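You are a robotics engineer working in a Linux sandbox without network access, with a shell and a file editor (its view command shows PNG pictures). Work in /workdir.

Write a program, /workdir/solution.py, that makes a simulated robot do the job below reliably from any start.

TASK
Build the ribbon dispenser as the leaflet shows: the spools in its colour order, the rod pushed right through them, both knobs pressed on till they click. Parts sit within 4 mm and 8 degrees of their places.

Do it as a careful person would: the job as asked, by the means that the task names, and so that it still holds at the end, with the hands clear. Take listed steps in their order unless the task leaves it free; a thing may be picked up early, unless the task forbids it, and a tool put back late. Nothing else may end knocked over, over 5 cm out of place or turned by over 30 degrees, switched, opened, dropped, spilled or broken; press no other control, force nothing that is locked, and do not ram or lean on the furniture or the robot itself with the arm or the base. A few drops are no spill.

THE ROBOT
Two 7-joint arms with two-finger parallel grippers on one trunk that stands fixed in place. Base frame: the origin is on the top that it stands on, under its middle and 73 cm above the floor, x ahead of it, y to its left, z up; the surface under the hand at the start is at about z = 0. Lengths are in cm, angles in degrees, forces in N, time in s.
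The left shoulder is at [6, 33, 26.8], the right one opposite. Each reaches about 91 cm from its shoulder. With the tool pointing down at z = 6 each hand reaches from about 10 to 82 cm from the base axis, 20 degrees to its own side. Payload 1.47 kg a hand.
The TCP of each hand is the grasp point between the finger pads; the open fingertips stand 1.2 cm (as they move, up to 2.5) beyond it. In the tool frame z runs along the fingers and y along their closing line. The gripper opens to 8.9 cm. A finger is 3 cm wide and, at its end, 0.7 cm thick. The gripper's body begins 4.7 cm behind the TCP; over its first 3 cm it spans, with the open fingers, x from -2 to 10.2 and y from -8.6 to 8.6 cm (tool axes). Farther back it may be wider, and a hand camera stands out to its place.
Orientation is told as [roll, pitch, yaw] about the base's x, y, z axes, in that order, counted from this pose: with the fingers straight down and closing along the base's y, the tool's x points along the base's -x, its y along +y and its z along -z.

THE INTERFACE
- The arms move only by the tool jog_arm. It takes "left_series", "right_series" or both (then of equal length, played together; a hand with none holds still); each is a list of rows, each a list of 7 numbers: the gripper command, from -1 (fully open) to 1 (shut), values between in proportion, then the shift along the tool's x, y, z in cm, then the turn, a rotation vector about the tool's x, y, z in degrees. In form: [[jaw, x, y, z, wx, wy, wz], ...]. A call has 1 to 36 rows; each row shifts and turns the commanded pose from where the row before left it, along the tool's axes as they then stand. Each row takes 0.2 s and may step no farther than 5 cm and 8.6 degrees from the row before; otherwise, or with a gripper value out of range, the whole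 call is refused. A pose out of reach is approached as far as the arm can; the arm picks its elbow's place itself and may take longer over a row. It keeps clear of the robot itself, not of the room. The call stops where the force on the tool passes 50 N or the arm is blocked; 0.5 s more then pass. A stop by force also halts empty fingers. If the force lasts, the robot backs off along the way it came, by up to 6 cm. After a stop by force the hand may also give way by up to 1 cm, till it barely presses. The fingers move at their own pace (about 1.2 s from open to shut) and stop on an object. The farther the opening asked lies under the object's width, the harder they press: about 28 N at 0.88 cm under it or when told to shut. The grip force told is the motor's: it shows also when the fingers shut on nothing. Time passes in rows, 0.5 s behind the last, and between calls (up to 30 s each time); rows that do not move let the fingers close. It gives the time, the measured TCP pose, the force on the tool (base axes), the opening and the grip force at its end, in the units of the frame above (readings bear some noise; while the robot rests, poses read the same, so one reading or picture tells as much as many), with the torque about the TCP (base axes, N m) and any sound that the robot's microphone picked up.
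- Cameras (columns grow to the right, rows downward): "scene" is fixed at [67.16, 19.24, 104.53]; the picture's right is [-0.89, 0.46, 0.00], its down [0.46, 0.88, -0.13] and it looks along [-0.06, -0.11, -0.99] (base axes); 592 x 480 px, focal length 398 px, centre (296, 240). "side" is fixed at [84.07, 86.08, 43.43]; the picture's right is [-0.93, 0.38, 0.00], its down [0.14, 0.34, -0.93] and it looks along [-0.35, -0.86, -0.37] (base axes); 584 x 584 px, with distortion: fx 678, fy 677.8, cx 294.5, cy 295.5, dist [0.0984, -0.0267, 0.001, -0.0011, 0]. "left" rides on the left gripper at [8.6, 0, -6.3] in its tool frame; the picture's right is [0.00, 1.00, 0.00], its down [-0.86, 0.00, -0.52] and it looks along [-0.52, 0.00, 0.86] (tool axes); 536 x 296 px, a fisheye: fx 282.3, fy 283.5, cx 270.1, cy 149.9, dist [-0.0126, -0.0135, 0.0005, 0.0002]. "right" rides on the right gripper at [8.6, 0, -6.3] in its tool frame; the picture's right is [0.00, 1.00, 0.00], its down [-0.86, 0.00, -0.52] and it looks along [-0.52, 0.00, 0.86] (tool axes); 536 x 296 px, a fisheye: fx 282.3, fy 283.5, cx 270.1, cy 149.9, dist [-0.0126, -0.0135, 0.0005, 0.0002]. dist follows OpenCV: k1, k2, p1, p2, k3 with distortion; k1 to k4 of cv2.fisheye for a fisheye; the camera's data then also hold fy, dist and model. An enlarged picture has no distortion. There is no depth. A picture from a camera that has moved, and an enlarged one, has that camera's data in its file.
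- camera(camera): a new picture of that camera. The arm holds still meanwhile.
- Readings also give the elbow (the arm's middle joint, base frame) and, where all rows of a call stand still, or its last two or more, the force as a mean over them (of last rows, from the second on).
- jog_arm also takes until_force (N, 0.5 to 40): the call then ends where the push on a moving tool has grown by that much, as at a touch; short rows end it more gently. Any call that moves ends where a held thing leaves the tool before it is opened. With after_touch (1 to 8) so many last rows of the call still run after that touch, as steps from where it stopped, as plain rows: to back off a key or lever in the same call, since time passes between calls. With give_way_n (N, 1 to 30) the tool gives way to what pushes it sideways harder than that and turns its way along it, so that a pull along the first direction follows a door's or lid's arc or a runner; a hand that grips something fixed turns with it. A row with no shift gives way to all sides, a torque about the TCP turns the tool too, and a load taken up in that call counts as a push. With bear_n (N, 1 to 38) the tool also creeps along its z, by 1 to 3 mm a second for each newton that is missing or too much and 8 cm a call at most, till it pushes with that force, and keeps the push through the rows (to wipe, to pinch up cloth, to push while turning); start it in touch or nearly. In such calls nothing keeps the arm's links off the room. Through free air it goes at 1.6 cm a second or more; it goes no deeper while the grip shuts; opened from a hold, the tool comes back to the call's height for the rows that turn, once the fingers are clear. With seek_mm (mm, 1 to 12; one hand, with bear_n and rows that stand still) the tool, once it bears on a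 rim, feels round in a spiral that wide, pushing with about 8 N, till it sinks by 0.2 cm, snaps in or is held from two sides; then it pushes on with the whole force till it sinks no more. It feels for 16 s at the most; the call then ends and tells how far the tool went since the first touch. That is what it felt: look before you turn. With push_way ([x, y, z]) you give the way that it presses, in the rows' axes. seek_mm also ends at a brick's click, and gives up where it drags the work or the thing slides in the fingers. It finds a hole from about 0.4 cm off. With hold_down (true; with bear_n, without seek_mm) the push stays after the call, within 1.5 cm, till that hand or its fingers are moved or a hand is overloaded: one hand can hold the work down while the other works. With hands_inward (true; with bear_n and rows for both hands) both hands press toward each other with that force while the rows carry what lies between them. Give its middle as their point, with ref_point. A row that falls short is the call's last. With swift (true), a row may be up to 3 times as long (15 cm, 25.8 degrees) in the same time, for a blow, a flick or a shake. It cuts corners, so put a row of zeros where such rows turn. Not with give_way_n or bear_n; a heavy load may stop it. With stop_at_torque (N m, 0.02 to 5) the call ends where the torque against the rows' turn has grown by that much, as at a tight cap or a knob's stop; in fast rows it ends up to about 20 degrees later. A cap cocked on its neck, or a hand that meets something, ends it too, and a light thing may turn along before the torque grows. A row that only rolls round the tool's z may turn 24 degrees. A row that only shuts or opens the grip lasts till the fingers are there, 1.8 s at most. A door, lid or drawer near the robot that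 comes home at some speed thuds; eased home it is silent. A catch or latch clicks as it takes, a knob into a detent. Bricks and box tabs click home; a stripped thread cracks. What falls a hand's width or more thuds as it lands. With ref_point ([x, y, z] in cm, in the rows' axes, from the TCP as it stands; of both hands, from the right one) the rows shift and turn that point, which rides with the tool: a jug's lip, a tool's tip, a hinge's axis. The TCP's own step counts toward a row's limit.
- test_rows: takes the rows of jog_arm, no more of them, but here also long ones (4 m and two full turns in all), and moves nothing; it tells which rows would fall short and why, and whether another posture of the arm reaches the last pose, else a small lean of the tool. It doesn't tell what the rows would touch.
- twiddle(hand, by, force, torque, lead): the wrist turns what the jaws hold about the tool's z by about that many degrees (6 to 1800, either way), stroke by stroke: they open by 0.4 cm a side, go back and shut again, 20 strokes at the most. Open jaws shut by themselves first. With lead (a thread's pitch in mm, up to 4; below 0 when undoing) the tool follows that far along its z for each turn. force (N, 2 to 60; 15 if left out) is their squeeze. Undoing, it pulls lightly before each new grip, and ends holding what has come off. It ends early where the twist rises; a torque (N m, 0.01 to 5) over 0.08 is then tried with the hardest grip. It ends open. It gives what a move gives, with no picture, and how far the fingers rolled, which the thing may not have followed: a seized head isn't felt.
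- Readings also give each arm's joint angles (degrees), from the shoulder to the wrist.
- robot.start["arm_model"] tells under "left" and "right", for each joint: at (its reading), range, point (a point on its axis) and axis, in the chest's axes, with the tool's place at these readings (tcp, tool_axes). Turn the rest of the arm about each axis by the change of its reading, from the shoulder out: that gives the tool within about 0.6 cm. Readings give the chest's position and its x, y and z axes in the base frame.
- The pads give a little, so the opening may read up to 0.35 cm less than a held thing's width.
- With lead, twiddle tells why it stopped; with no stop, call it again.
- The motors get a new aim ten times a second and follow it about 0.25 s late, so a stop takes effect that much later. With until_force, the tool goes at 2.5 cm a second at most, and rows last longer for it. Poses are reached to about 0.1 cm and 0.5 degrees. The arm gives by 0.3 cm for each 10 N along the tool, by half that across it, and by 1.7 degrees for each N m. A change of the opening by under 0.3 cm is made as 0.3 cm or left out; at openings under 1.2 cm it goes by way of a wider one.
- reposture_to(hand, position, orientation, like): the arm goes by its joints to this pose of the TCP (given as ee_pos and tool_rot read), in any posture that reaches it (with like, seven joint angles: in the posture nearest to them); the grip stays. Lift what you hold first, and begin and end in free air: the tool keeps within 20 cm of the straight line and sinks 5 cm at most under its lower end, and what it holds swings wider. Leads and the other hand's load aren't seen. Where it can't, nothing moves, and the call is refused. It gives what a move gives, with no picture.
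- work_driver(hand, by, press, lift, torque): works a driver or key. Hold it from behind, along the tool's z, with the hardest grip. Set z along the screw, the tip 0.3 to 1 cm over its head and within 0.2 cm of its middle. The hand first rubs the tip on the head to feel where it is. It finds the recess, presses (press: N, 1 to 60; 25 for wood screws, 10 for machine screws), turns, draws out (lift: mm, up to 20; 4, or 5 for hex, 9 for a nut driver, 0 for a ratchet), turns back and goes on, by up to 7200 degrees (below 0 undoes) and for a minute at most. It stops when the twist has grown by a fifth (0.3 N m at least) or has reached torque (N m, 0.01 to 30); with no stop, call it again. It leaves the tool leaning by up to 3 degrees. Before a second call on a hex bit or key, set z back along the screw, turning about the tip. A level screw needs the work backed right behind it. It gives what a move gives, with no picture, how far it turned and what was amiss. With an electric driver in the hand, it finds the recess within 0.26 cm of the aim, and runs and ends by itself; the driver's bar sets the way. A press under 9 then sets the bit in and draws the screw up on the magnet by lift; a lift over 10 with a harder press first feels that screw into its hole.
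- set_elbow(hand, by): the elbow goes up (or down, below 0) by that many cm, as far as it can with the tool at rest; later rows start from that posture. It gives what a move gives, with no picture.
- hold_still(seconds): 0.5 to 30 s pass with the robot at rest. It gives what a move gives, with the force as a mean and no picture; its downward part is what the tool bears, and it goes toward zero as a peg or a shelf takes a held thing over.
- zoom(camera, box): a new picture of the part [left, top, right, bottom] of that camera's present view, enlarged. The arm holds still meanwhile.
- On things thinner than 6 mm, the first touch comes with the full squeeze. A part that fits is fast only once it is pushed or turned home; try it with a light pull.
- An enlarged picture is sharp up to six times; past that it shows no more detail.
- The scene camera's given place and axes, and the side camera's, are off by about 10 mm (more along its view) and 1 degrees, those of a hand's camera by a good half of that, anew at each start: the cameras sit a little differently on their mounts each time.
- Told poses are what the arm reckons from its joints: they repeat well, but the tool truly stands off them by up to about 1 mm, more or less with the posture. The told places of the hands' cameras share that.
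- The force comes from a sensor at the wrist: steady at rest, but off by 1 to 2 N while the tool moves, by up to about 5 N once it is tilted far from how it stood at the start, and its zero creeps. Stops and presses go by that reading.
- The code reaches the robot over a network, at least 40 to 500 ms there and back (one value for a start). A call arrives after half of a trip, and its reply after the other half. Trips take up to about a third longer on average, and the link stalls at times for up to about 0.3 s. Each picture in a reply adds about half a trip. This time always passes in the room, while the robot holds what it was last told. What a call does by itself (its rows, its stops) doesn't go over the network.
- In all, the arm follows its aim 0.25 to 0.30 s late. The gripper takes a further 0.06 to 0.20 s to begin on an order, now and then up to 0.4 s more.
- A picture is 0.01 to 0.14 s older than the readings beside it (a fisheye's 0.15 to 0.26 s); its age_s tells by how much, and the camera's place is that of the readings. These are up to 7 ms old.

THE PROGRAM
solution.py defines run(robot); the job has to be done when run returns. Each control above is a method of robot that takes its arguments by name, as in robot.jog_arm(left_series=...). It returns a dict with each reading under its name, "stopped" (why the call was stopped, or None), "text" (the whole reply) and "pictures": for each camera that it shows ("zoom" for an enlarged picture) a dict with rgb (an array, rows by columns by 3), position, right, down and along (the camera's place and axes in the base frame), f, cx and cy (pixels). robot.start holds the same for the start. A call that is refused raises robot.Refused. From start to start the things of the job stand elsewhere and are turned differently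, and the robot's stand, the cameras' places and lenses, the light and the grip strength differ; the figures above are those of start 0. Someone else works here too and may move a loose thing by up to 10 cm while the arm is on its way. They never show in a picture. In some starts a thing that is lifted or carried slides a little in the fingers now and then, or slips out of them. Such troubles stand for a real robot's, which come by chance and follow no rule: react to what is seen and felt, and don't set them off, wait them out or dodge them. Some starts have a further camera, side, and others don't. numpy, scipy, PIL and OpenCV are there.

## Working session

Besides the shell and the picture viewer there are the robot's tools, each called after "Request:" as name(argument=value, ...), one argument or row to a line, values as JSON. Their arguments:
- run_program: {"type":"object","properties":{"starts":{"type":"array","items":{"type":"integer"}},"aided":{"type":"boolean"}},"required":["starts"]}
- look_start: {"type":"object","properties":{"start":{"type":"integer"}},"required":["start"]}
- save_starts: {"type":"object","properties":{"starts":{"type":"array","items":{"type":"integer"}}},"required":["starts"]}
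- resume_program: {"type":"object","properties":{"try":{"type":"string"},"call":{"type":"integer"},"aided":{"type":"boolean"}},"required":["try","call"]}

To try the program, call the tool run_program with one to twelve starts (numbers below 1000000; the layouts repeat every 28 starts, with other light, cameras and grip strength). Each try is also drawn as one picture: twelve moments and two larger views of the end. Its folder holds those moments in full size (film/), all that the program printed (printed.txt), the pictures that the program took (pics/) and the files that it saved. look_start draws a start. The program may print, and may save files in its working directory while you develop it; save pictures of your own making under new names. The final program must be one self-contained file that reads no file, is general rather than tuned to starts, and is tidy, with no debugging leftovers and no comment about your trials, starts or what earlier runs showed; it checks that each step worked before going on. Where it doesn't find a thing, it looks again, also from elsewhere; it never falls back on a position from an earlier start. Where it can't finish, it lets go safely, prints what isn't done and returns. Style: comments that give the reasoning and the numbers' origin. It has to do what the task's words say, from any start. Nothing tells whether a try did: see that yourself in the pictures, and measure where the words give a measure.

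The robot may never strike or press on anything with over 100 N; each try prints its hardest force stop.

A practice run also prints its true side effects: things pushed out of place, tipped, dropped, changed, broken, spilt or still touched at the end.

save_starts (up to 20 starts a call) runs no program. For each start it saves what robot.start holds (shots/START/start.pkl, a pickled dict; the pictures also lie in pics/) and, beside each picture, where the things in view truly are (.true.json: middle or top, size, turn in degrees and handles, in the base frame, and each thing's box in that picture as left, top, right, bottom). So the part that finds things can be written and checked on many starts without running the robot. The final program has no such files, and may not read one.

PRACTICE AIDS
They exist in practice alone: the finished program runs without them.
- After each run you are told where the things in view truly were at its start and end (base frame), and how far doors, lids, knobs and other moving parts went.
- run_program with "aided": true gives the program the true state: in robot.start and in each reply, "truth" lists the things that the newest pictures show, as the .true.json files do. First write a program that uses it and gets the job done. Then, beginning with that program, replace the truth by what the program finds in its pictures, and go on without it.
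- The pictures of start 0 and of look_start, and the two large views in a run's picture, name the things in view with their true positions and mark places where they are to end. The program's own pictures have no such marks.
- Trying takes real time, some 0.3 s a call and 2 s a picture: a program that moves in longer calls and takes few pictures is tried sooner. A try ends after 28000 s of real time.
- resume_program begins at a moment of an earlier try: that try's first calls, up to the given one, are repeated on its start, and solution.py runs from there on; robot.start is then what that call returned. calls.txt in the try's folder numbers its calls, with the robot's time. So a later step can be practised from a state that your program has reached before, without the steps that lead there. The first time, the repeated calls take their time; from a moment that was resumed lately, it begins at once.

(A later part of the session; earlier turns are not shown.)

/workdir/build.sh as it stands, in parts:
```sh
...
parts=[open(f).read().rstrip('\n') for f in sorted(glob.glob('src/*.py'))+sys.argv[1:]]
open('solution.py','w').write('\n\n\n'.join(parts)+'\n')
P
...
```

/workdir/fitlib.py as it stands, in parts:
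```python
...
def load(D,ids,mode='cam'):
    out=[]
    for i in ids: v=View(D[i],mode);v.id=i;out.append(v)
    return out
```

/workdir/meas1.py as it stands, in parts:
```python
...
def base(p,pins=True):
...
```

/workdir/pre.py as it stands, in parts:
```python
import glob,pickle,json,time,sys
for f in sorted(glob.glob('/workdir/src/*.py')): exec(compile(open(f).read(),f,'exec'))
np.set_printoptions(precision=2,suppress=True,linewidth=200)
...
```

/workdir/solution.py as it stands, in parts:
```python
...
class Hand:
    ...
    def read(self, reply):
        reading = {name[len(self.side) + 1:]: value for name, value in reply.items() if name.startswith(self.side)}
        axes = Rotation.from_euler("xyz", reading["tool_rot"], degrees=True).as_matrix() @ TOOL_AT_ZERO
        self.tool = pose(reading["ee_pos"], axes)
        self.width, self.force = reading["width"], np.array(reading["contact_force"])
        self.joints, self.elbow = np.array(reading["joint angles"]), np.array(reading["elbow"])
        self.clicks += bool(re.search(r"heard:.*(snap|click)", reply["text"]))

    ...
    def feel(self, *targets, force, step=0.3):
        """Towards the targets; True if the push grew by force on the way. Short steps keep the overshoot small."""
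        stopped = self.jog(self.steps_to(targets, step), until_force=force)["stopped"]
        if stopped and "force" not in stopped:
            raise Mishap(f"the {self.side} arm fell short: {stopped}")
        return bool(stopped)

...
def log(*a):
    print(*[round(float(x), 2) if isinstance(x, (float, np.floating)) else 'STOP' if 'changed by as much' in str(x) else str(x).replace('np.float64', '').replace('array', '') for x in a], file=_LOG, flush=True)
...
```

```bash
cd /workdir && cat src/h_find.py
```

```text
# --------------------------------------------------------------------------------------------------
# Finding the base, the leaflet and the parts
# --------------------------------------------------------------------------------------------------

CELL = 10  # of a search: within it a part looks much the same from the camera
OVER_THE_MAT = grid(range(-3, 20, CELL), range(-35, 36, CELL), [-BASE_HEIGHT])
OVER_THE_TABLE = grid(range(-28, 23, CELL), range(-85, 86, CELL), [-BASE_HEIGHT])  # as far as the arms reach
RIBBON_BAND = np.vstack([apply(turn(Y, spin), grid([2.31], spread(0.35, 0.35), [0])) for spin in range(0, 360, 10)])
SEEN = 0.4  # a fit of this quality is no chance: true ones have 0.55 to 0.85, false ones under 0.3


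def read_order(view, board):
    """The colours in the leaflet's drawing from above, from the rod's tip to its handle; None if they aren't plain."""
    swatch = grid([0], spread(0.15, 0.15), spread(0.8, 0.4))
    paper, *colours = (view.colour(apply(board, spots))
                       for spots in [LEAFLET_PAPER, *[swatch + spot for spot in LEAFLET_SPOOLS]])
    if any(colour is None for colour in [paper, *colours]):
        return None
    names = name_ribbons(colours - paper + (0.85, 0, 0), list(RIBBONS))  # paper is that much brighter than the mat
    return list(names.values()) if len(names) == len(colours) else None


class Finder(Bench):
    def __init__(self, robot):
        super().__init__(robot)
        self.first_view = None  # the scene camera's, with its true pose

    # ---- Views

    def overview(self):
        """The scene camera's view with the hands out of it, pieced together three times as large."""
        for hand in self.hands:
            self.park(hand)
        whole = self.robot.camera(camera="scene")["pictures"]["scene"]
        third = np.array(whole["rgb"].shape[1::-1]) / 3
        boxes = [np.r_[np.floor(third * tile), np.ceil(third * tile + third - 0.01)] for tile in np.ndindex(3, 3)]
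        zooms = [self.robot.zoom(camera="scene", box=box.astype(int).tolist())["pictures"]["zoom"] for box in boxes]
        return View(mosaic(whole, zooms, 3), told_camera(whole))

    def high_views(self):
        """The hands' views from a height that is safe while nothing is known yet."""
        for aside, hand in itertools.product((5, 25), self.hands):
            self.away.discard(hand)
            hand.move(shift(55, aside * np.sign(hand.shoulder[1]), PARK_HEIGHT) @ FINGERS_DOWN)
            view = hand.look()
            self.park(hand)
            yield view

    def sweep(self, xs=(12, -4), ys=(-27, 0, 27), distance=34):
        """The hands' views of these spots; by default those of the mat, piece by piece."""
        for x, y in itertools.product(xs, ys):
            spot = apply(self.base.frame, (x, y, 0))
            hand = self.nearest_hand(spot)
            if self.go_and_see(hand, spot, self.yaws(0, 45, -45, 180), (-20, -30, 0), distance):
                yield hand.look()

    def surveys(self):
        """New views, each with the cells to search in it, the most promising first.

        The scene camera's also tells whether the base or the leaflet has been moved.
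        """
        if self.first_view:
            view = self.overview()
            view.camera = self.first_view.camera
            base = self.see_base(view, 0.01)
            if base.quality > SEEN and max(np.divide(apart(base.frame, self.base.frame), (0.25, 0.7))) > 1:
                self.move_base(base.frame @ inverse(self.base.frame))
            self.see_leaflet(view, self.leaflet[0].frame)
            for view.earlier, cells in ((self.first_view, OVER_THE_TABLE), (None, OVER_THE_MAT)):
                yield view, cells
        for view in itertools.chain(self.sweep(), self.sweep((8, -16), (-60, 60), 42)):
            middle = view.eye - view.camera[:3, 2] * view.eye[2] / view.camera[2, 2]
            yield view, OVER_THE_TABLE[np.linalg.norm(apply(self.base.frame, OVER_THE_TABLE) - middle, axis=1) < 30]

    # ---- The base and the leaflet

    def see_base(self, view, doubt):
        """The base in the scene camera's view, whose height and tilt may be off by doubt cm and degrees."""
        fits = []
        for guess in filter(None, (self.base, find_base(view))):
            frames = [pose(step * unit(guess.point - view.eye)) @ guess.frame @ turn(Z, spin)
                      for step in spread(4 * doubt, 1) for spin in spread(1, 0.5)]
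            fits.append(best_fit(BASE, frames, grid(spread(0.8, 0.1), spread(0.8, 0.1), [0]), [view],
                                 (1, 1, 2 * doubt, doubt, doubt, 1), self.things(self.base), blur=0.1))
        fit = max(fits, key=lambda fit: fit.quality)
        view.grey = mat_hue(view, fit.frame)
        return fit

    def set_leaflet(self, board, doubt=0):
        """While its place is in doubt, it stands in the way at all the corners of that range."""
        offsets = np.unique(grid((-doubt, doubt), (-doubt, doubt), [doubt / 2]), axis=0)
        self.leaflet = [Thing(shape, pose(offset) @ frame) for offset in offsets
                        for shape, frame in ((LEAFLET, board), (LEAFLET_FOOT, board @ LEAFLET_TO_FOOT))]

    def see_leaflet(self, view, guess):
        fit = best_fit(LEAFLET, [guess], grid(*[spread(2, 0.4)] * 3), [view], (1, 1, 1, 0.5, 0.5, 2), blur=0.25,
                       pivot=pose(guess[:3, 3]))
        log('leaflet', fit.quality, fit.point)
        fit = fit if fit.quality > SEEN else find_leaflet(view)
        if fit:
            self.set_leaflet(fit.frame)
        return fit

    def colour_order(self, views, board):
        """As the leaflet shows it in these views, or else from near by."""
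        def close_views():
            spot = apply(board, LEAFLET_SPOOLS[4])
            for hand in self.hands:
                if self.go_and_see(hand, spot, [heading(board[:3, 1]) + yaw for yaw in (-90, 90)], (15, 0), 32):
                    yield hand.look()

        for view in itertools.chain(views, close_views()):
            if (fit := self.see_leaflet(view, board)) and (colours := read_order(view, fit.frame)):
                return colours
        raise Mishap("the leaflet can't be read")

    # ---- The first survey

    def take_stock(self):
        view, self.holders, self.parts = self.overview(), [], []
        self.base.frame, board = (self.roughly(find, view) for find in (find_base, find_leaflet))
        self.ground = [Thing(shape, self.base.frame) for shape in (MAT, TABLE)]
        self.set_leaflet(board, doubt=2.5)  # as far as the scene camera's told pose may lead astray
        self.calibrate(self.hands[0])

        seen, views = self.see_base(view, 1), []
        log('align', seen.quality, difference(self.base.frame, seen.frame))
        if seen.quality > SEEN:
            correction = self.base.frame @ inverse(seen.frame)
            view.camera, board = correction @ view.camera, correction @ board
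            self.first_view, views = view, [view]
        self.parts = parts_in_order(self.colour_order(views, board))
        self.calibrate(self.hands[1])

        wanted = [RACK, RACK, PLATE_STAND, ROD_RESTS]
        for view in itertools.chain(views, self.sweep()):
            wanted = [holder for holder in wanted if not self.find_holder(view, holder)]
            self.find_loose_parts(view)
            if not wanted:
                break

    def roughly(self, find, view):
        for fit in filter(None, map(find, itertools.chain([view], self.high_views()))):
            return fit.frame
        raise Mishap("the base or the leaflet is nowhere to be seen")

    def find_holder(self, view, holder):
        """Notes the holder, and the parts that its slots are seen to hold; False if it isn't in view."""
        def contents(block):
            slots = [Thing(holder.part, block.frame @ pose(slot)) for slot in holder.slots]
            return [Fit(slot.shape, slot.frame, [view], (0.1, 0.1, 0.02, 0.3, 0.3, 1),
                        [*self.things(), block, *[other for other in slots if other is not slot]]) for slot in slots]

        fits = self.search(view, holder.filled, all_round(0, [0], 2.5, holder.sweep), OVER_THE_MAT, "beech")
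        log('holder', [(round(float(f.quality), 2), f.point) for f in fits[:2]])
        if not fits:
            return False
        # A rack fits nearly as well one slot farther on, but then an end slot is empty.
        self.holders.append(max((Thing(holder.shape, fit.frame) for fit in fits),
                                key=lambda block: sum(fit.quality for fit in contents(block))))
        fits = [fit for fit in contents(self.holders[-1]) if fit.quality > SEEN]
        log('  slots', [round(float(f.quality), 2) for f in fits])
        parts = [part for part in self.parts if part.shape is holder.part and part.frame is None]
        pairs = zip(parts, fits)
        if holder is RACK:
            paints = {part.paint: part for part in parts}
            mat = view.colour(apply(self.holders[-1].frame, grid((-4.5, 4.5), spread(9, 1), [0])))[0]
            colours = [view.colour(apply(fit.frame, RIBBON_BAND), fits + self.holders) - (mat, 0, 0) for fit in fits]
            pairs = [(paints[name], fits[index]) for index, name in name_ribbons(colours, list(paints)).items()]
        for part, fit in pairs:
            part.frame, part.home = fit.frame, inverse(self.base.frame) @ fit.frame
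        return True

    def find_loose_parts(self, view):
        for part in self.parts:
            if part.kind in (BARS, KNOBS) and part.frame is None:
                upright = [rest for rest in part.kind.rests if rest[2, 2] > 0.99]
                for fit in self.search(view, part.shape, upright, OVER_THE_MAT, part.paint)[:1]:
                    part.frame, part.home = fit.frame, inverse(self.base.frame) @ fit.frame
                    log('loose', part.name, fit.quality, fit.point)

    # ---- Searching

    def search(self, view, shape, lies, cells, paint, rise=0):
        """Where the shape is seen to lie in one of these ways, apart from all that is known; the surest first.

        It may lie on other things, up to rise cm nearer to the camera.
        """
        view.discount(self.things())
        offsets = grid(spread(CELL / 2 + 0.1, 0.3), spread(CELL / 2 + 0.1, 0.3), [0]) @ self.base.frame[:3, :3].T
        likely, tried, fits = [], [], []
        for cell in cells:
            cell = self.base.frame @ pose(cell)
            if sample(view.heeded, view.project(cell[:3, 3] + offsets)[None]).any():
                likely += scan(shape, [cell @ lie for lie in lies], offsets, [view], 0.18, paint=paint, peaks=2)[:20]
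        for _, frame in sorted(likely, key=lambda entry: -entry[0]):
            if len(fits) < 8 and sum(apart(frame, other)[0] < 1.5 for other in tried) < 2 and self.vacant(shape, frame):
                tried.append(frame)
                frame = self.on_top(shape, frame, unit(view.eye - frame[:3, 3]), rise)
                fits.append(Fit(shape, frame, [view], (0.3, 0.3, 0.03, 0.3, 0.3, 4), self.things(), 0.3, pose(frame[:3, 3])))
        view.discount([])
        log('  search', [round(float(f.quality), 2) for f in fits])
        return sorted((fit for fit in fits if fit.quality > SEEN), key=lambda fit: -fit.quality)

    def vacant(self, shape, frame):
        """Whether it may lie there: no known part that looks like it takes up a good share of its room."""
        skin = apply(frame, some_of(shape.skin, 60))
        return all(np.mean(part.distances(skin) < 0.1) < 0.35 for part in self.parts
                   if part.frame is not None and (part.shape is shape or part.paint == shape.paint))

    def on_top(self, shape, frame, ray, rise):
        """The pose, moved along the ray till it lies within no known thing."""
        skin = apply(frame, some_of(shape.skin, 60))
        free = (step for step in np.arange(0, rise, 0.3)
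                if all(thing.distance(skin + step * ray) > -0.25 for thing in self.things()))
        return pose(next(free, 0) * ray) @ frame

    def examine(self, part, guess, ray=None):
        """Looks from three sides whether the part is about there, or some way along the ray; notes how it lies."""
        bounds, skin = part.shape.bounds, some_of(part.shape.skin, 60)
        centre, views = apply(guess, bounds.centre), []
        hand = self.nearest_hand(centre)
        for roll in (-80, 0, 80):
            yaws = [heading(centre - hand.shoulder) + share * roll for share in (1, 0.5, 1.5)]
            if self.go_and_see(hand, centre, yaws, (0, -20, -40), 19 + 1.2 * bounds.half.max()):
                views.append(hand.look(surroundings(apply(guess, skin), 2)))
        if len(views) < 2:
            return False
        frames = [pose(centre, (self.base.frame @ lie)[:3, :3]) @ pose(-bounds.centre)
                  for lie in part.kind.rests + part.kind.leanings]
        frames = [frame for frame in frames if Thing(part.shape, guess).distances(apply(frame, skin)).max() < 2.2]
        depths = spread(0.9, 0.3)[:, None] * Z if ray is None else spread(2.7, 0.3)[:, None] * unit(ray)
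        offsets = (grid(spread(0.6, 0.2), spread(0.6, 0.2), [0]) + depths[:, None]).reshape(-1, 3)
        fit = best_fit(part.shape, [guess, *frames], offsets, views, (0.5, 0.5, 0.5, 10, 10, 10), self.things(), tries=8)
        log('examine', part.name, fit.quality, difference(self.base.frame, fit.frame))
        colours = [view.colour(apply(fit.frame, part.shape.painted), [fit, *self.things()]) for view in views]
        hue, slack = PAINTS[part.paint]
        log('   colours', colours)
        if (fit.quality < SEEN or not self.vacant(part.shape, fit.frame)
                or all(colour is None or np.linalg.norm(colour[1:] - hue) > slack + 0.12 for colour in colours)):
            return False
        part.frame = fit.frame
        return True

    def locate(self, part):
        """Finds a part that may have been moved or have fallen."""
        kind, last, part.frame, tried = part.kind, part.frame, None, []
        if last is not None and self.examine(part, last):
            return
        for count, (view, cells) in enumerate(self.surveys()):
            for lies, paint in ((kind.rests, part.paint), (kind.leanings, part.paint), (kind.rests, None)):
                for fit in self.search(view, part.shape, lies, cells, paint, rise=9)[:3]:
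                    if all(apart(fit.frame, other)[0] > 1.5 for other in tried):
                        tried.append(fit.frame)
                        if self.examine(part, fit.frame, fit.point - view.eye):
                            return
            # Between its neighbours, little of it shows from far.
            if count == 0 and any(self.examine(part, self.base.frame @ place)
                                  for place in (part.seat, part.home) if place is not None):
                return
        raise Lost(f"the {part.name} is nowhere to be seen")
```

```bash
cd /workdir && cat src/i_job.py
```

```text
# --------------------------------------------------------------------------------------------------
# Building
# --------------------------------------------------------------------------------------------------

# Where to aim, in units of what a chamfer takes up: twice straight at the place, then at two rings round it.
AIMS = [(0, 0)] * 2 + [(radius * np.cos(angle), radius * np.sin(angle)) for radius, first in ((1, 90), (2, 0))
                       for angle in np.radians(first + np.array([0, 180, 60, 240, 120, 300]))]
FIRM_TOUCH = 9    # N: slides a part down a chamfer
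CLICK_FORCE = 42  # N: push fits take up to about 35 N; the arm stops itself at 50
PLAY = 0.35       # cm: as far beside its seat a part may be seen; the task allows 0.4
ROD_CLEAR = ROD_LENGTH + 1.2  # with the handle this far out, the tip is in plain sight before the first hole


class Builder(Finder):

    # ---- Choosing a grasp

    def plan(self, part, start, goal):
        """The hand, the grasp, and the tool's poses for taking the part and for setting it at the goal; or None."""
        def options(hand, frame, grasp):
            tools = [frame @ grasp.tool for frame in part.alike(frame)]
            return [(angle_between(tool[:3, 2], -Z), hand.lean_and_roll(tool)[1], tool) for tool in tools
                    if tool[2, 2] < -0.5 and hand.reaches(tool)]

        def usable(hand, tool, width, margin):
            if id(tool) not in checked:
                checked[id(tool)] = (
                    self.room(tool, width, part) > 0.1 and self.arm_fits(hand, tool)
                    and all(self.arm_fits(hand, shift(z=up) @ tool @ shift(z=-back)) for up, back in ((5, 0), (0, 5)))
                    and all(self.room(tool @ shift(z=-back), width + margin, part) > 0.1 for back in (0, 1.5, 3, 5)))
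            return checked[id(tool)]

        plans, checked = [], {}
        far_end = apply(goal, ROD_LENGTH * Y) if part.kind is RODS else start[:3, 3]
        open_side = self.base.frame[:3, :3] @ part.open_side
        to_seat = np.allclose(goal, self.base.frame @ part.seat)
        for hand, grasp in itertools.product(self.hands, part.kind.grasps):
            # Best are the nearer hand, upright fingers, a wrist far from its stops and a camera with a free view.
            cost = grasp.cost + np.linalg.norm(far_end - hand.shoulder) / 10
            plans += [(cost + (lean0 + lean1) / 10 + abs(roll1 - roll0) / 120 + (max(abs(roll0), abs(roll1)) / 150) ** 4
                       - 0.7 * place[:3, 0] @ open_side, hand, grasp, pick, place)
                      for (lean0, roll0, pick), (lean1, roll1, place)
                      in itertools.product(options(hand, start, grasp), options(hand, goal, grasp))]
        for cost, hand, grasp, pick, place in sorted(plans, key=lambda plan: plan[0]):
            # Leaning over the spools, the camera would see neither a plate's tenon nor its slot.
            blind = part.kind is PLATES and to_seat and place[:3, 2] @ open_side > 0.4 and place[:3, 0] @ open_side < 0
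            if not blind and usable(hand, place, grasp.width, 0.6) and usable(hand, pick, grasp.width, 1.2):
                log('plan', part.name, hand.side, cost, hand.lean_and_roll(pick), hand.lean_and_roll(place), len(plans), len(checked))
                return hand, grasp, pick, place
        return None

    def tool_for(self, hand, part, goal, near):
        """The tool's pose, near the given one, that brings the held part to the goal."""
        return part.nearest_alike(goal, near @ hand.load.frame) @ inverse(hand.load.frame)

    # ---- Close looks

    def measure(self, hand, part, doubt):
        """The part's exact place, from just over it. One view tells depth poorly: doubt is that of its known height."""
        skin = apply(part.frame, part.shape.skin)
        view = hand.look(surroundings(skin[np.linalg.norm((skin - hand.tool[:3, 3])[:, :2], axis=1) < 11], 0.7))
        fit = best_fit(part.shape, [part.frame], grid(spread(1, 0.1), spread(1, 0.1), spread(doubt, 0.2)), [view],
                       (0.5, 0.5, doubt, 0.3, 0.3, 3), self.things(part), blur=0.08, pivot=pose(part.point))
        log('measure', part.name, fit.quality, fit.point, difference(part.frame, fit.frame))
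        if fit.quality < SEEN:
            raise Mishap(f"the {part.name} isn't where it should be")
        part.frame = fit.frame

    def measure_load(self, hand):
        """How the held part sits. Between the flat pads it can only slide, or turn about their closing line.

        One view hardly tells a shift along the line of sight. So the plainest account is taken that no other clearly
        betters: the part sits as it was taken, or it has slid along the fingers, or it has slid some other way.
        """
        load = hand.load
        view = hand.look(apply(hand.tool, np.vstack([apply(load.frame, load.shape.skin), grid((-1, 5), (-3, 3), (0, 5))])))
        held, pivot = hand.tool @ load.frame, hand.tool @ shift(z=1.5)
        tilt = 0.01 if load.shape is ROD else 24  # the gleam on the rod would feign a tilt
        reach, least = (4, 0.65) if load.shape is BAR else (1.5, SEEN)  # the bar's long edges fit anywhere along it
        slack = np.array([0.3, 0.08, 0.3, 0.3, tilt / 8, 0.3])
        frames = [pivot @ turn(Y, angle) @ inverse(pivot) @ held for angle in spread(tilt, 2)]
        fit = Fit(load.shape, held, [view], slack * (1, 1, 0.01, 1, 1, 1), self.things(), 0.15, pivot)
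        log(' load', fit.quality, difference(pivot, fit.frame @ inverse(held) @ pivot), hand.width)
        for sideways, inward in ((0.01, 0), (reach, 1.5)):
            if not inward or fit.quality < least + 0.1:
                along = spread(1.5 + inward, 0.1) - inward  # a knock may drive it far in; farther out it would fall
                offsets = grid(spread(sideways, 0.1), [0], along) @ hand.tool[:3, :3].T
                slid = best_fit(load.shape, frames, offsets, [view], slack * (sideways, 1, 1, 1, 1, 1), self.things(),
                                blur=0.08, pivot=pivot)
                if slid.quality > fit.quality + 0.08:
                    log(' slid', slid.quality, difference(pivot, slid.frame @ inverse(held) @ pivot))
                    fit = slid
        if fit.quality < least or not hand.holding:
            raise Mishap("the held part isn't seen between the fingers")
        load.frame = inverse(hand.tool) @ fit.frame
        return view

    def measure_base(self, hand, views, mark, doubt=0.02):
        """The base has play in its cleats and the mat may creep: its place anew, and its heading, in doubt by so much.

        The mark is what is looked for: the base itself, or a part that sits on it without play.
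        """
        screens = self.things(mark) + ([Thing(hand.load.shape, hand.tool @ hand.load.frame)] if hand.load else [])
        slack, pivot = (0.05, 0.05, 1e-4, 1e-4, 1e-4, doubt), pose(hand.tool[:3, 3])
        guess = hand.base @ inverse(self.base.frame) @ mark.frame
        fit = Fit(mark.shape, guess, views, slack, screens, 0.07, pivot)
        moved = best_fit(mark.shape, [pivot @ turn(Z, spin) @ inverse(pivot) @ guess for spin in spread(2 * doubt, 0.25)],
                         grid(spread(0.6, 0.04), spread(0.6, 0.04), [0]), views, slack, screens, blur=0.03, pivot=pivot)
        log(' base', fit.quality, fit.count, difference(guess, fit.frame)[[0, 1, 5]], moved.quality, difference(guess, moved.frame)[[0, 1, 5]])
        if moved.quality > fit.quality + max(0.03, 12 / (fit.count + 1)):  # a dozen points may agree by chance
            fit = moved
        if fit.quality > SEEN:
            self.move_base(fit.frame @ inverse(guess))
        elif fit.quality < 0.2 and fit.count > 80:
            raise Mishap("the base isn't where it was")

    # ---- Taking and setting down

    def pick(self, hand, part, grasp, tool):
        hand.opening = grasp.width + 1.2
        self.travel(hand, tool @ shift(z=-5), then=tool)
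        before = part.frame
        self.measure(hand, part, 0.02)
        tool = part.nearest_alike(part.frame, before) @ inverse(before) @ tool
        stopped = (hand.feel(tool @ shift(z=-4), tool @ shift(z=-0.6), force=6, step=0.5)
                   or hand.feel(tool, force=6, step=0.2))
        log(' at', stopped, difference(tool, hand.tool), hand.force)
        if apart(hand.tool, tool)[0] > 0.4:
            raise Mishap(f"the fingers met something on the way to the {part.name}")
        if stopped:  # on the mat
            hand.move(shift(z=0.15) @ hand.tool)
        hand.set_opening(grasp.width - 1.0)
        log(' grip', hand.width, hand.force)
        if not -0.4 < hand.width - grasp.width < 0.2:  # the pads give
            hand.set_opening(grasp.width + 1.2)
            raise Mishap(f"the fingers missed the {part.name}")
        hand.load, part.frame = Thing(part.shape, inverse(hand.tool) @ part.frame), None

    def lift(self, hand, part):
        if hand.feel(shift(z=2.5) @ hand.aim, force=FIRM_TOUCH + 3, step=0.5):
            self.let_go(hand, part)
            raise Mishap(f"the {part.name} is stuck")

    def lower(self, hand, part, seat, place):
        """Sets the held part into its pocket or on to its pins: by sight, and then by feel."""
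        def height():
            return part.off(hand.tool @ hand.load.frame, hand.base @ seat)[1]

        up, lever = shift(z=part.kind.hover), part.shape.bounds.half.max()
        mark = next((other for other in self.parts if other.kind is BARS and other.done), self.base)  # it hides the base
        place = self.tool_for(hand, part, hand.base @ seat, place)
        self.travel(hand, shift(z=1.5) @ up @ place, then=place)
        for x, y in AIMS:
            if hand.feel(up @ place, force=6, step=0.4):  # it has slid down in the fingers
                hand.move(shift(z=0.7) @ hand.tool)
            self.measure_base(hand, [self.measure_load(hand), hand.look()], mark)
            goal = hand.base @ shift(0.13 * x, 0.13 * y) @ seat @ turn(Z, 0.5 * x * np.sign(y))
            place = self.tool_for(hand, part, goal, place)
            hand.settle(up @ place, lever)
            log(' hover', difference(up @ place, hand.tool))
            touched = hand.feel(shift(z=-0.3 - part.kind.hover) @ hand.aim, force=LIGHT_TOUCH, step=0.15)
            log(' down', touched, height(), difference(place, hand.tool), hand.force)
            if height() > 0.2:
                hand.press(FIRM_TOUCH, floor=place[2, 3] + 0.2)
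                self.measure_load(hand)
                log(' pressed', height())
            elif not touched:
                self.measure_load(hand)
            if height() < part.kind.caught:
                return
        raise Mishap(f"the {part.name} doesn't go in")

    def let_go(self, hand, part):
        part.frame, hand.load = hand.tool @ hand.load.frame, None
        hand.set_opening(hand.width + 0.65)
        hand.move(hand.tool @ shift(z=-5), step=1.0)

    # ---- The rod

    def strung(self, frame):
        """The spools and plates that a rod in this pose passes through."""
        return [part for part in self.parts if part.kind in (SPOOLS, PLATES) and part.frame is not None
                and Thing(ROD, frame).distance(part.point[None]) < 1.2]

    def point_rod(self, hand, tip):
        """Notes that the held rod points at this place."""
        hand.load.frame = hand.load.frame @ swing(-Y, apply(inverse(hand.tool @ hand.load.frame), tip))

    def sight_tip(self, hand, rod):
        """The rod's tip is out of its own hand's sight, so the other hand looks how it stands to the first hole."""
        helper, plate = next(other for other in self.hands if other is not hand), self.parts[self.parts.index(rod) - 1]
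        tip = helper.base @ inverse(hand.base) @ hand.tool @ hand.load.frame @ shift(y=-ROD_LENGTH)
        views = [helper.look(surroundings(tip[:3, 3] - tip[:3, 1], 2.5))
                 for yaws, pitches in (((30, 15, 45, 150), (20, 5)), ((100, 80, 120, 150), (0, -15)))
                 if self.go_and_see(helper, tip[:3, 3], self.yaws(*yaws), pitches, 19, alone=False)]
        self.park(helper)
        if len(views) < 2:
            return
        hole = best_fit(PLATE, [helper.base @ plate.seat], grid(*[spread(0.3, 0.06)] * 3), views,
                        (0.1, 0.1, 0.1, 0.3, 0.3, 0.3), self.things(plate), blur=0.05)
        seen = best_fit(ROD_TIP, [tip], grid(spread(1, 0.1), spread(0.5, 0.1), spread(2, 0.1)) @ tip[:3, :3].T, views,
                        (0.2, 0.2, 0.2, 0.1, 0.1, 0.1), self.things(), blur=0.06)
        log(' tip', hole.quality, difference(helper.base @ plate.seat, hole.frame)[:3], seen.quality, difference(tip, seen.frame)[:3])
        for k, view in enumerate(views): save_view(view, [hole, seen], f'tip{self.robot.n}_{k}')
        if min(hole.quality, seen.quality) > SEEN:
            self.point_rod(hand, (hand.base @ plate.seat)[:3, 3] + seen.point - hole.point)

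    def thread(self, hand, rod, place):
        """Pushes the rod through the row, a hand's width at a time, till its handle meets the plate.

        It goes in without force. Where it doesn't, it is drawn right out and aimed anew.
        """
        def ends():
            """The handle and the tip, from the mouth of the first hole: y is outward along the axis."""
            return apply(inverse(hand.base @ rod.seat) @ hand.tool @ hand.load.frame, [0 * Y, -ROD_LENGTH * Y])

        def tool(out, x=0, z=0):
            """With the handle on the axis and that far out, and the tip that far aside."""
            goal = hand.base @ rod.seat @ shift(y=out) @ swing(-Y, np.array([x, -ROD_LENGTH, z]))
            return self.tool_for(hand, rod, goal, place)

        if not self.strung(hand.tool @ hand.load.frame):
            self.lift(hand, rod)
            self.travel(hand, tool(ROD_CLEAR + 1))
            hand.move(tool(ROD_CLEAR), step=0.3)
        for misses, aim in enumerate(0.2 * np.array(AIMS[:6])):
            blocked = False
            while not blocked and ends()[0][1] > 1.2:
                if ends()[0][1] > 4:  # nearer, the plate hides the handle
                    self.measure_load(hand)
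                tip = ends()[1]
                if tip[1] > 0:
                    hand.settle(tool(ROD_CLEAR), 10)
                    self.sight_tip(hand, rod)
                elif tip[2] < -0.2:  # the holes bear it up
                    self.point_rod(hand, apply(hand.base @ rod.seat, (*tip[:2], -0.2)))
                out = ends()[0][1]
                blocked = hand.feel(tool(out, *aim), tool(max(out - 8, 0.8), *aim), force=LIGHT_TOUCH + misses / 2, step=0.2)
                log(' push', blocked, ends().round(2).tolist(), hand.force)
            if ends()[0][1] <= 1.2:  # the tip is out of the far plate
                hand.feel(tool(-0.25, *aim), force=LIGHT_TOUCH, step=0.06)
                log(' push', 'end', ends().round(2).tolist(), hand.force)
                return
            self.unthread(hand)
        raise Mishap("the rod doesn't go through")

    def unthread(self, hand):
        """Draws the held rod back along itself, out of all that it passes through."""
        rod = hand.tool @ hand.load.frame
        if parts := self.strung(rod):
            way = ROD_CLEAR + max(apply(inverse(rod), part.point)[1] + part.shape.bounds.half[1] for part in parts)
            end = pose(way * rod[:3, 1]) @ hand.aim
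            # Where it binds in a hole, a steady pull would drag the mat along; short tugs gain some mm each.
            if all(hand.feel(end, force=LIGHT_TOUCH + 2, step=0.5) for _ in range(15)):
                raise Mishap("the rod is stuck")

    # ---- One part from its place to its seat

    def carry(self, part):
        lock = {SPOOLS: RODS, PLATES: RODS, BARS: KNOBS}.get(part.kind)
        if any(other.done and other.kind is lock for other in self.parts):
            raise Lost(f"the {part.name} sits askew and is locked in")
        seat, (hand, grasp, tool, place) = self.next_move(part)
        self.pick(hand, part, grasp, tool)
        if part.kind is RODS and seat is part.seat:
            self.thread(hand, part, place)
            self.let_go(hand, part)
        else:
            self.lift(hand, part)
            self.lower(hand, part, seat, place)
            self.let_go(hand, part)
            part.frame = part.nearest_alike(hand.base @ seat, part.frame)
            self.measure(hand, part, part.kind.caught)

    def next_move(self, part):
        """To its seat or, where no grasp serves both places, to a free place from which it can be taken further."""
        base, homes = self.base.frame, self.free_homes(part)
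        for place in [part.seat, *homes]:
            if plan := self.plan(part, part.frame, base @ place):
                return place, plan
        for place in self.open_places(part) if self.plan(part, part.frame, part.frame) else ():
            plan = self.plan(part, part.frame, base @ place)
            if plan and any(self.plan(part, base @ place, base @ further) for further in [part.seat, *homes]):
                return place, plan
        if any(other.home is not None and apart(base @ other.home, part.frame)[0] < 0.5 for other in self.parts):
            raise Lost(f"the {part.name} or its place is out of reach")
        self.shove(part)
        raise Mishap(f"no grasp for the {part.name} where it lay")

    def shove(self, part):
        """With shut fingers, pushes a part that lies too near something out into the open."""
        def room(offset):
            return min(thing.distance(skin + offset + 0.3 * Z, 3) for thing in self.things(part))

        def free(tool):
            return hand.reaches(tool) and self.room(tool, 0, part) > 0.1 and self.arm_fits(hand, tool)

        hand, skin = self.nearest_hand(part.point), apply(part.frame, part.shape.skin)
        middle = (skin.min(0) + skin.max(0)) / 2
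        pushes = [length * turn(Z, yaw)[:3, 0] for length in (4, 8, 12) for yaw in self.yaws(*range(0, 360, 15))]
        pushes = [push for push in pushes if all(room(offset) > -0.15 for offset in np.linspace(0, push, 9)[1:])]
        pushes.sort(key=room, reverse=True)
        outward = unit(np.cross(middle - hand.shoulder, Z))  # leaning about this, the fingers reach farther
        for lean, push, aside, roll in itertools.product((0, 30), pushes, (0, -1.2, 1.2), (90, -90)):
            behind = turn(Z, heading(push)) @ shift(((skin - middle) @ unit(push)).min() - 1.5, aside) @ turn(Z, roll)
            start = (pose(middle + behind[:3, 3]) @ turn(outward, lean) @ pose((fingertip(0) - 0.05) * Z, behind[:3, :3])
                     @ FINGERS_DOWN)
            if all(free(pose(offset) @ start) for offset in np.linspace(0, push, 9)):
                hand.opening = 0
                self.travel(hand, shift(z=5) @ start, then=start)
                hand.set_opening(0)
                hand.feel(start, pose(push) @ start, force=LIGHT_TOUCH + 1)
                return

    def free_homes(self, part):
        """Where parts of its kind lay at first and none lies now."""
        kin = [other for other in self.parts if other.kind is part.kind]
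        taken = [other.point for other in kin if other.frame is not None]
        return [other.home for other in sorted(kin, key=lambda other: other is not part) if other.home is not None
                and all(np.linalg.norm((self.base.frame @ other.home)[:3, 3] - point) > 1.5 for point in taken)][:3]

    def open_places(self, part):
        """A dozen ways for it to lie on the most open spot of the mat."""
        spots = grid(range(0, 18, 2), range(-30, 31, 2), [-BASE_HEIGHT])
        room = np.min([thing.distances(apply(self.base.frame, spots)) for thing in self.things(part)], axis=0)
        return [pose(spots[room.argmax()]) @ rest for rest in part.kind.rests[::len(part.kind.rests) // 13 + 1]]

    def caught(self, part):
        """Whether it stands in its seat, though perhaps not all the way down."""
        beside, over = part.off(part.frame, self.base.frame @ part.seat)
        log(' off', part.name, beside, over)
        return beside < PLAY and over < part.kind.caught + 0.1

    def press_home(self, part, force):
        """With shut fingers on its top; their height tells whether it is down."""
        hand = self.nearest_hand(part.point)
        top = apply(hand.base @ part.seat, part.shape.painted.mean(0) * (1, 1, 0)
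                    + (part.shape.bounds.centre + part.shape.bounds.half) * Z)
        tools = [pose(top + fingertip(0) * Z) @ turn(Z, yaw) @ FINGERS_DOWN for yaw in self.yaws(0, 180)]
        tool = min(filter(hand.reaches, tools), key=lambda tool: abs(hand.lean_and_roll(tool)[1]), default=tools[0])
        hand.opening = 0
        self.travel(hand, shift(z=2.5) @ tool)
        hand.set_opening(0)
        hand.feel(shift(z=-0.5) @ tool, force=LIGHT_TOUCH, step=0.2)
        log(' top', hand.tool[2, 3] - tool[2, 3], hand.force)
        if hand.tool[2, 3] < tool[2, 3] + part.kind.caught + 0.1:
            hand.press(force, floor=tool[2, 3] - 0.5)
        over = hand.tool[2, 3] - tool[2, 3]
        log(' top', over, hand.clicks)
        hand.move(shift(z=4) @ tool, step=1.0)
        if abs(over) > 0.3:
            raise Mishap(f"the {part.name} isn't home")

    def install(self, part, sure=True):
        clicks = sum(hand.clicks for hand in self.hands)
        for attempt in range(7):
            log('==', part.name, attempt, 'call', self.robot.n, 't', self.robot.t)
            try:
                if not sure or part.frame is None:
                    self.locate(part)
                if not self.caught(part):
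                    self.carry(part)
                if not self.caught(part):
                    raise Mishap(f"the {part.name} isn't in its place yet")
                if part.kind is KNOBS:
                    self.press_home(part, CLICK_FORCE)
                    if sum(hand.clicks for hand in self.hands) == clicks:
                        self.press_home(part, CLICK_FORCE + 3)
                elif part.kind is BARS or part.off(part.frame, self.base.frame @ part.seat)[1] > 0.25:
                    self.press_home(part, FIRM_TOUCH + 3 * attempt)
                part.frame, part.done = self.base.frame @ part.seat, True
                return
            except (Mishap, self.robot.Refused) as mishap:
                log('MISHAP', mishap, self.robot.n)
                print(f"{part.name}: {mishap}")
                self.free_hands(part)
                sure = False
        raise Lost(f"the {part.name} can't be put in its place")

    def put_back(self, hand, part):
        for place in self.free_homes(part) + self.open_places(part):
            tool = self.tool_for(hand, part, hand.base @ place, hand.tool)
            if hand.reaches(tool) and self.arm_fits(hand, tool) and self.room(tool, hand.width + 0.6) > 0.1:
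                return self.lower(hand, part, place, tool)

    def free_hands(self, part):
        """After a mishap: sets down what is still held, and rises out of the work."""
        for hand in self.hands:
            with contextlib.suppress(Mishap, self.robot.Refused):
                if hand.load and hand.holding:
                    if part.kind is RODS:
                        self.unthread(hand)
                    self.lift(hand, part)
                    self.put_back(hand, part)
            with contextlib.suppress(Mishap, self.robot.Refused):
                if hand.load and hand.holding:
                    hand.feel(shift(z=-hand.tool[2, 3]) @ hand.tool, force=LIGHT_TOUCH)
            with contextlib.suppress(Mishap, self.robot.Refused):
                if hand.load:
                    self.let_go(hand, part)
                elif hand not in self.away:
                    hand.move(hand.tool @ shift(z=-4), step=1.0)

    # ---- The whole job

    def inspect(self, parts):
        """Looks along the base, takes its pose anew, and gives those of the parts that aren't seen in their seats."""
        hand, views = self.nearest_hand(apply(self.base.frame, ROD_LENGTH * Y)), []
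        for y, yaw in ((-9, -35), (0, 0), (9, 35)):
            spot = apply(hand.base, (2, y, 1))
            if self.go_and_see(hand, spot, self.yaws(yaw, 0, -70, -110), (0, -20), 22):
                views.append(hand.look(apply(hand.base, grid((-4, 7), (y - 7, y + 7), [1]))))
        self.measure_base(hand, views, self.base, doubt=0.5)
        doubtful = []
        for part in parts:
            goal, slack, screens = hand.base @ part.seat, (0.2, 0.2, 0.2, 1, 1, 1), self.things(part)
            offsets = grid(spread(0.3, 0.1), spread(1.5 if part.kind is RODS else 0.3, 0.1), spread(0.3, 0.1))
            fit = max(Fit(part.shape, goal, views, slack, screens),
                      best_fit(part.shape, [goal], offsets @ goal[:3, :3].T, views, slack, screens, blur=0.08, tries=1),
                      key=lambda fit: fit.quality)
            log(' inspect', part.name, fit.quality, fit.count, part.off(fit.frame, goal))
            if fit.quality < SEEN or max(part.off(fit.frame, goal)) > PLAY:
                doubtful.append(part)
        return doubtful

    def build(self):
        """In the leaflet's order, with a look at the work before the rod, after it, and at the end."""
        rod = next(index for index, part in enumerate(self.parts) if part.kind is RODS)
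        for stage in (self.parts[:rod], [self.parts[rod]], self.parts):
            for part in stage:
                if not part.done:
                    self.install(part)
            for part in self.inspect(stage):
                part.done = False
                self.install(part, sure=False)


def run(robot):
    robot = Spy(robot)
    builder = Builder(robot)
    try:
        try:
            builder.take_stock()
        except (Mishap, robot.Refused) as mishap:
            print(f"Looking again: {mishap}")
            builder.take_stock()
        builder.build()
    except (Lost, Mishap, robot.Refused) as trouble:
        print(f"Stopped: {trouble}")
    for hand in builder.hands:
        with contextlib.suppress(Mishap, robot.Refused):
            builder.park(hand)
    left = [part.name for part in builder.parts if not part.done] if builder.parts else ["all of it"]
    print(f"Not done: {', '.join(left)}." if left else "The dispenser is built.")
    log('END', robot.n, robot.t, [h.clicks for h in builder.hands])
```

```bash
cd /workdir && cat > head.txt <<'E'
"""Builds the ribbon dispenser as its leaflet shows: ten spools, two end plates, the rod, the guide bar, two knobs.

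The scene camera tells roughly where things stand, and the leaflet gives the spools' order. Each hand then calibrates
its own camera on the base. Every part is measured where it lies, in the fingers and in its seat, by fitting its
edges to pictures, and the last millimetres go by feel. A part that has been moved or has fallen is looked for
and taken again.
"""
E
cat > final.sh <<'E'
#!/bin/bash
python3 - <<'P'
import glob,re
parts=[open(f).read().rstrip('\n') for f in sorted(glob.glob('src/*.py'))]
text=open('head.txt').read()+'\n'+'\n\n\n'.join(parts)+'\n'
keep=[l for l in text.split('\n') if not re.match(r'\s*(log\(|for k, view in enumerate\(views\): save_view|robot = Spy|before = self\.joints)',l)]
text='\n'.join(keep).replace('for cost, hand, grasp, pick, place in sorted(plans','for _, hand, grasp, pick, place in sorted(plans')
open('solution.py','w').write(text)
import ast;ast.parse(text)
for i,l in enumerate(keep,1):
    if len(l)>120: print(i,len(l),l)
for w in ('log(','Spy','save_view','robot.n','robot.t'):
    for i,l in enumerate(keep,1):
        if w in l and 'np.log(' not in l: print('HOOK',i,l)
print(len(keep),'lines')
P
E
chmod +x final.sh; ./final.sh; python3 -m pyflakes solution.py 2>&1 | head
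```

```text
416 121 # Brightness and hue (red - green, yellow - blue) of the ribbons against the grey mat, as means over many kinds of light.
846 124         return next(filter(self.keeps_off_wall, (pose(step * out) @ tool for step in sorted(spread(20, 1), key=abs))), tool)
914 125             if np.hypot(np.linalg.norm((self.tool - target)[:2, 3]), lever * np.radians(apart(self.tool, target)[1])) < 0.08:
952 122         self.read(self.robot.reposture_to(hand=self.side, position=self.tool[:3, 3].tolist(), orientation=angles.tolist(),
1062 125     SPOOL, half_turns(Z), Y, all_round(0.9, [90], 360) + all_round(2.5, [0], 10, 180), all_round(2.2, range(15, 90, 15), 15),
1081 121     KNOB, half_turns(), Z, [pose()] + all_round(0.9, [90], 15) + all_round(1.7, [180], 360), all_round(1, (40, 140), 30),
1244 121         """To the swivel with the most room, both ahead and on the elbow's way to it; of equal ones a near, small one."""
1247 123         hand.swing_elbow(SWIVELS[np.argmax(np.minimum(ahead, on_the_way) - (abs(SWIVELS - now) + 2 * abs(SWIVELS)) / 600)])
1545 125                 fits.append(Fit(shape, frame, [view], (0.3, 0.3, 0.03, 0.3, 0.3, 4), self.things(), 0.3, pose(frame[:3, 3])))
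1578 121         fit = best_fit(part.shape, [guess, *frames], offsets, views, (0.5, 0.5, 0.5, 10, 10, 10), self.things(), tries=8)
1679 123         view = hand.look(apply(hand.tool, np.vstack([apply(load.frame, load.shape.skin), grid((-1, 5), (-3, 3), (0, 5))])))
1708 122         moved = best_fit(mark.shape, [pivot @ turn(Z, spin) @ inverse(pivot) @ guess for spin in spread(2 * doubt, 0.25)],
1748 121         mark = next((other for other in self.parts if other.kind is BARS and other.done), self.base)  # it hides the base
1831 125                 blocked = hand.feel(tool(out, *aim), tool(max(out - 8, 0.8), *aim), force=LIGHT_TOUCH + misses / 2, step=0.2)
1897 121             start = (pose(middle + behind[:3, 3]) @ turn(outward, lean) @ pose((fingertip(0) - 0.05) * Z, behind[:3, :3])
2039 lines
python3.13: No module named pyflakes
```

```bash
cd /workdir && ls; ls shots/17 shots/17/pics 2>/dev/null; ls runs | tail -30; cat t29.py
```

```text
a.py
a.txt
an1.py
an2.py
an3.py
b.txt
build.sh
dev_aided.py
dev_drop.py
dev_model.py
dev_probe.py
dev_res.py
dev_sc.py
dev_x.py
devlog.py
e1.py
e2.py
e3.py
e4.py
e5.py
e6.py
e7.py
ed.py
final.sh
fitlib.py
flt.sh
head.txt
leaflets.pkl
lib.py
link2.pkl
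m.py
meas1.py
meas2.py
meas3.py
mkres.py
mont.py
off.py
p_base.pkl
pic.py
pics
pre.py
probe.py
runs
shots
solution.py
src
src_ctx4
src_ctx5
src_ctx6
src_ctx7
src_old
st1.py
start0
t1.py
t10.py
t11.py
t12.py
t13.py
t14.py
t15.py
t16.py
t17.py
t18.py
t19.py
t2.py
t20.py
t21.py
t22.py
t23.py
t24.py
t25.py
t26.py
t27.py
t28.py
t29.py
t3.py
t4.py
t5.py
t6.py
t7.py
t8.py
t9.py
v
v.png
shots/17:
pics
start.pkl

shots/17/pics:
000_left.json
000_left.png
000_left.true.json
000_right.json
000_right.png
000_right.true.json
000_scene.json
000_scene.png
000_scene.true.json
000_side.json
000_side.png
000_side.true.json
023_start1026
023_start1027
023_start1074
023_start1095
024_start1020
025_start1010
025_start1012
025_start1014
025_start1017
025_start1050
025_start1051
025_start1052
025_start1090
025_start1102
025_start1123
026_start1010
027_start1010
028_start1010
029_start1010
030_start1010
031_start1038
031_start1040
031_start1045
031_start1049
031_start1054
031_start1055
031_start1078
031_start1079
031_start1080
031_start1151
exec(open("t5.py").read().split("\nif __name")[0])
w,z=scene_of('runs/015_start17'); v=View(mosaic(w,z,3),told_camera(w)); F=inverse(find_base(v).frame)@find_leaflet(v).frame
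def log(*a): print(a[1].split()[0],a[2][0],'%.0f'%np.linalg.norm(a[4][0]),'%.0f'%np.linalg.norm(a[5][0]),end=' | ')
for dy in map(float,sys.argv[1:]):
    b=bench(17); b.set_leaflet(shift(y=-dy)@b.base.frame@F); print('\nshift',dy)
    for p in b.parts:
        r=b.plan(p,p.frame,b.base.frame@p.seat)
        if not r:
            log0=log; log=lambda *a:None
            g=b.base.frame@p.seat; print(p.name,'NONE pick',bool(b.plan(p,p.frame,p.frame)),'place',bool(b.plan(p,g,g)),end=' | '); log=log0
        p.frame=b.base.frame@p.seat
```

View /workdir/shots/17/pics/000_scene.png

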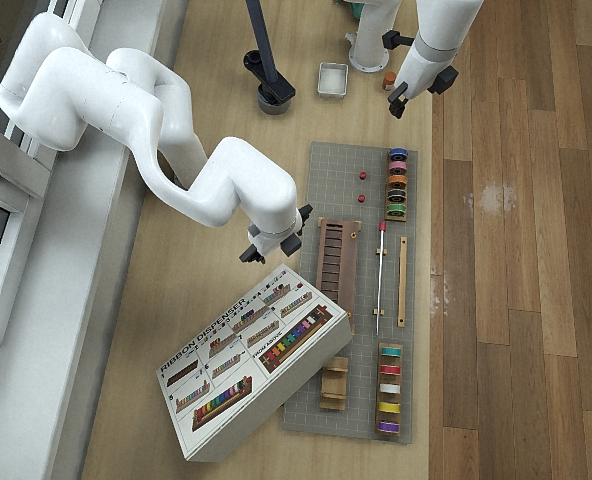

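View /workdir/shots/17/pics/000_side.png

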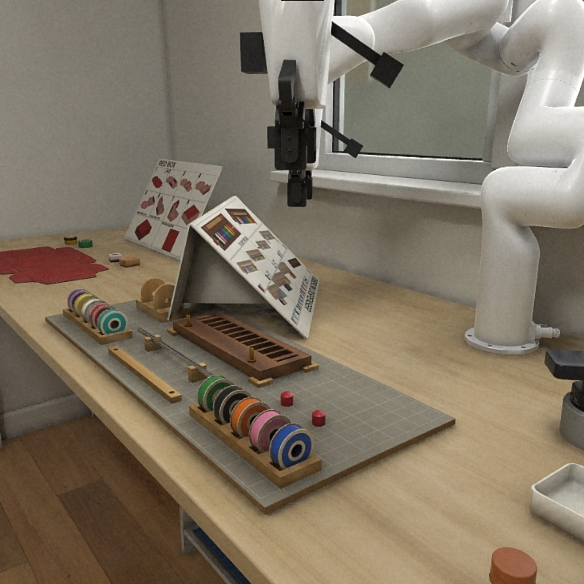

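```bash
cd /workdir && python3 -c "
import json
for t in json.load(open('shots/17/pics/000_scene.true.json')) if isinstance(json.load(open('shots/17/pics/000_scene.true.json')),list) else json.load(open('shots/17/pics/000_scene.true.json')).items(): print(t)
" | cut -c1-250; ls shots
```

```text
('time_s', 0.0)
('things', [{'name': 'dispenser end plate', 'centre': [75.0, -41.0, 4.7], 'size': [0.6, 5.6, 6.4], 'yaw': 135.0, 'tilt': 0, 'foot_top_z': [1.6, 7.9], 'box': [322, 393, 346, 399]}, {'name': 'dispenser end plate', 'centre': [70.8, -36.7, 4.7], 'size': 
0
1
10
101
1015
1016
1034
1037
11
12
13
14
15
16
17
18
19
2
20
21
22
23
24
25
26
27
3
31
38
4
45
5
54
59
6
66
7
73
8
9
```

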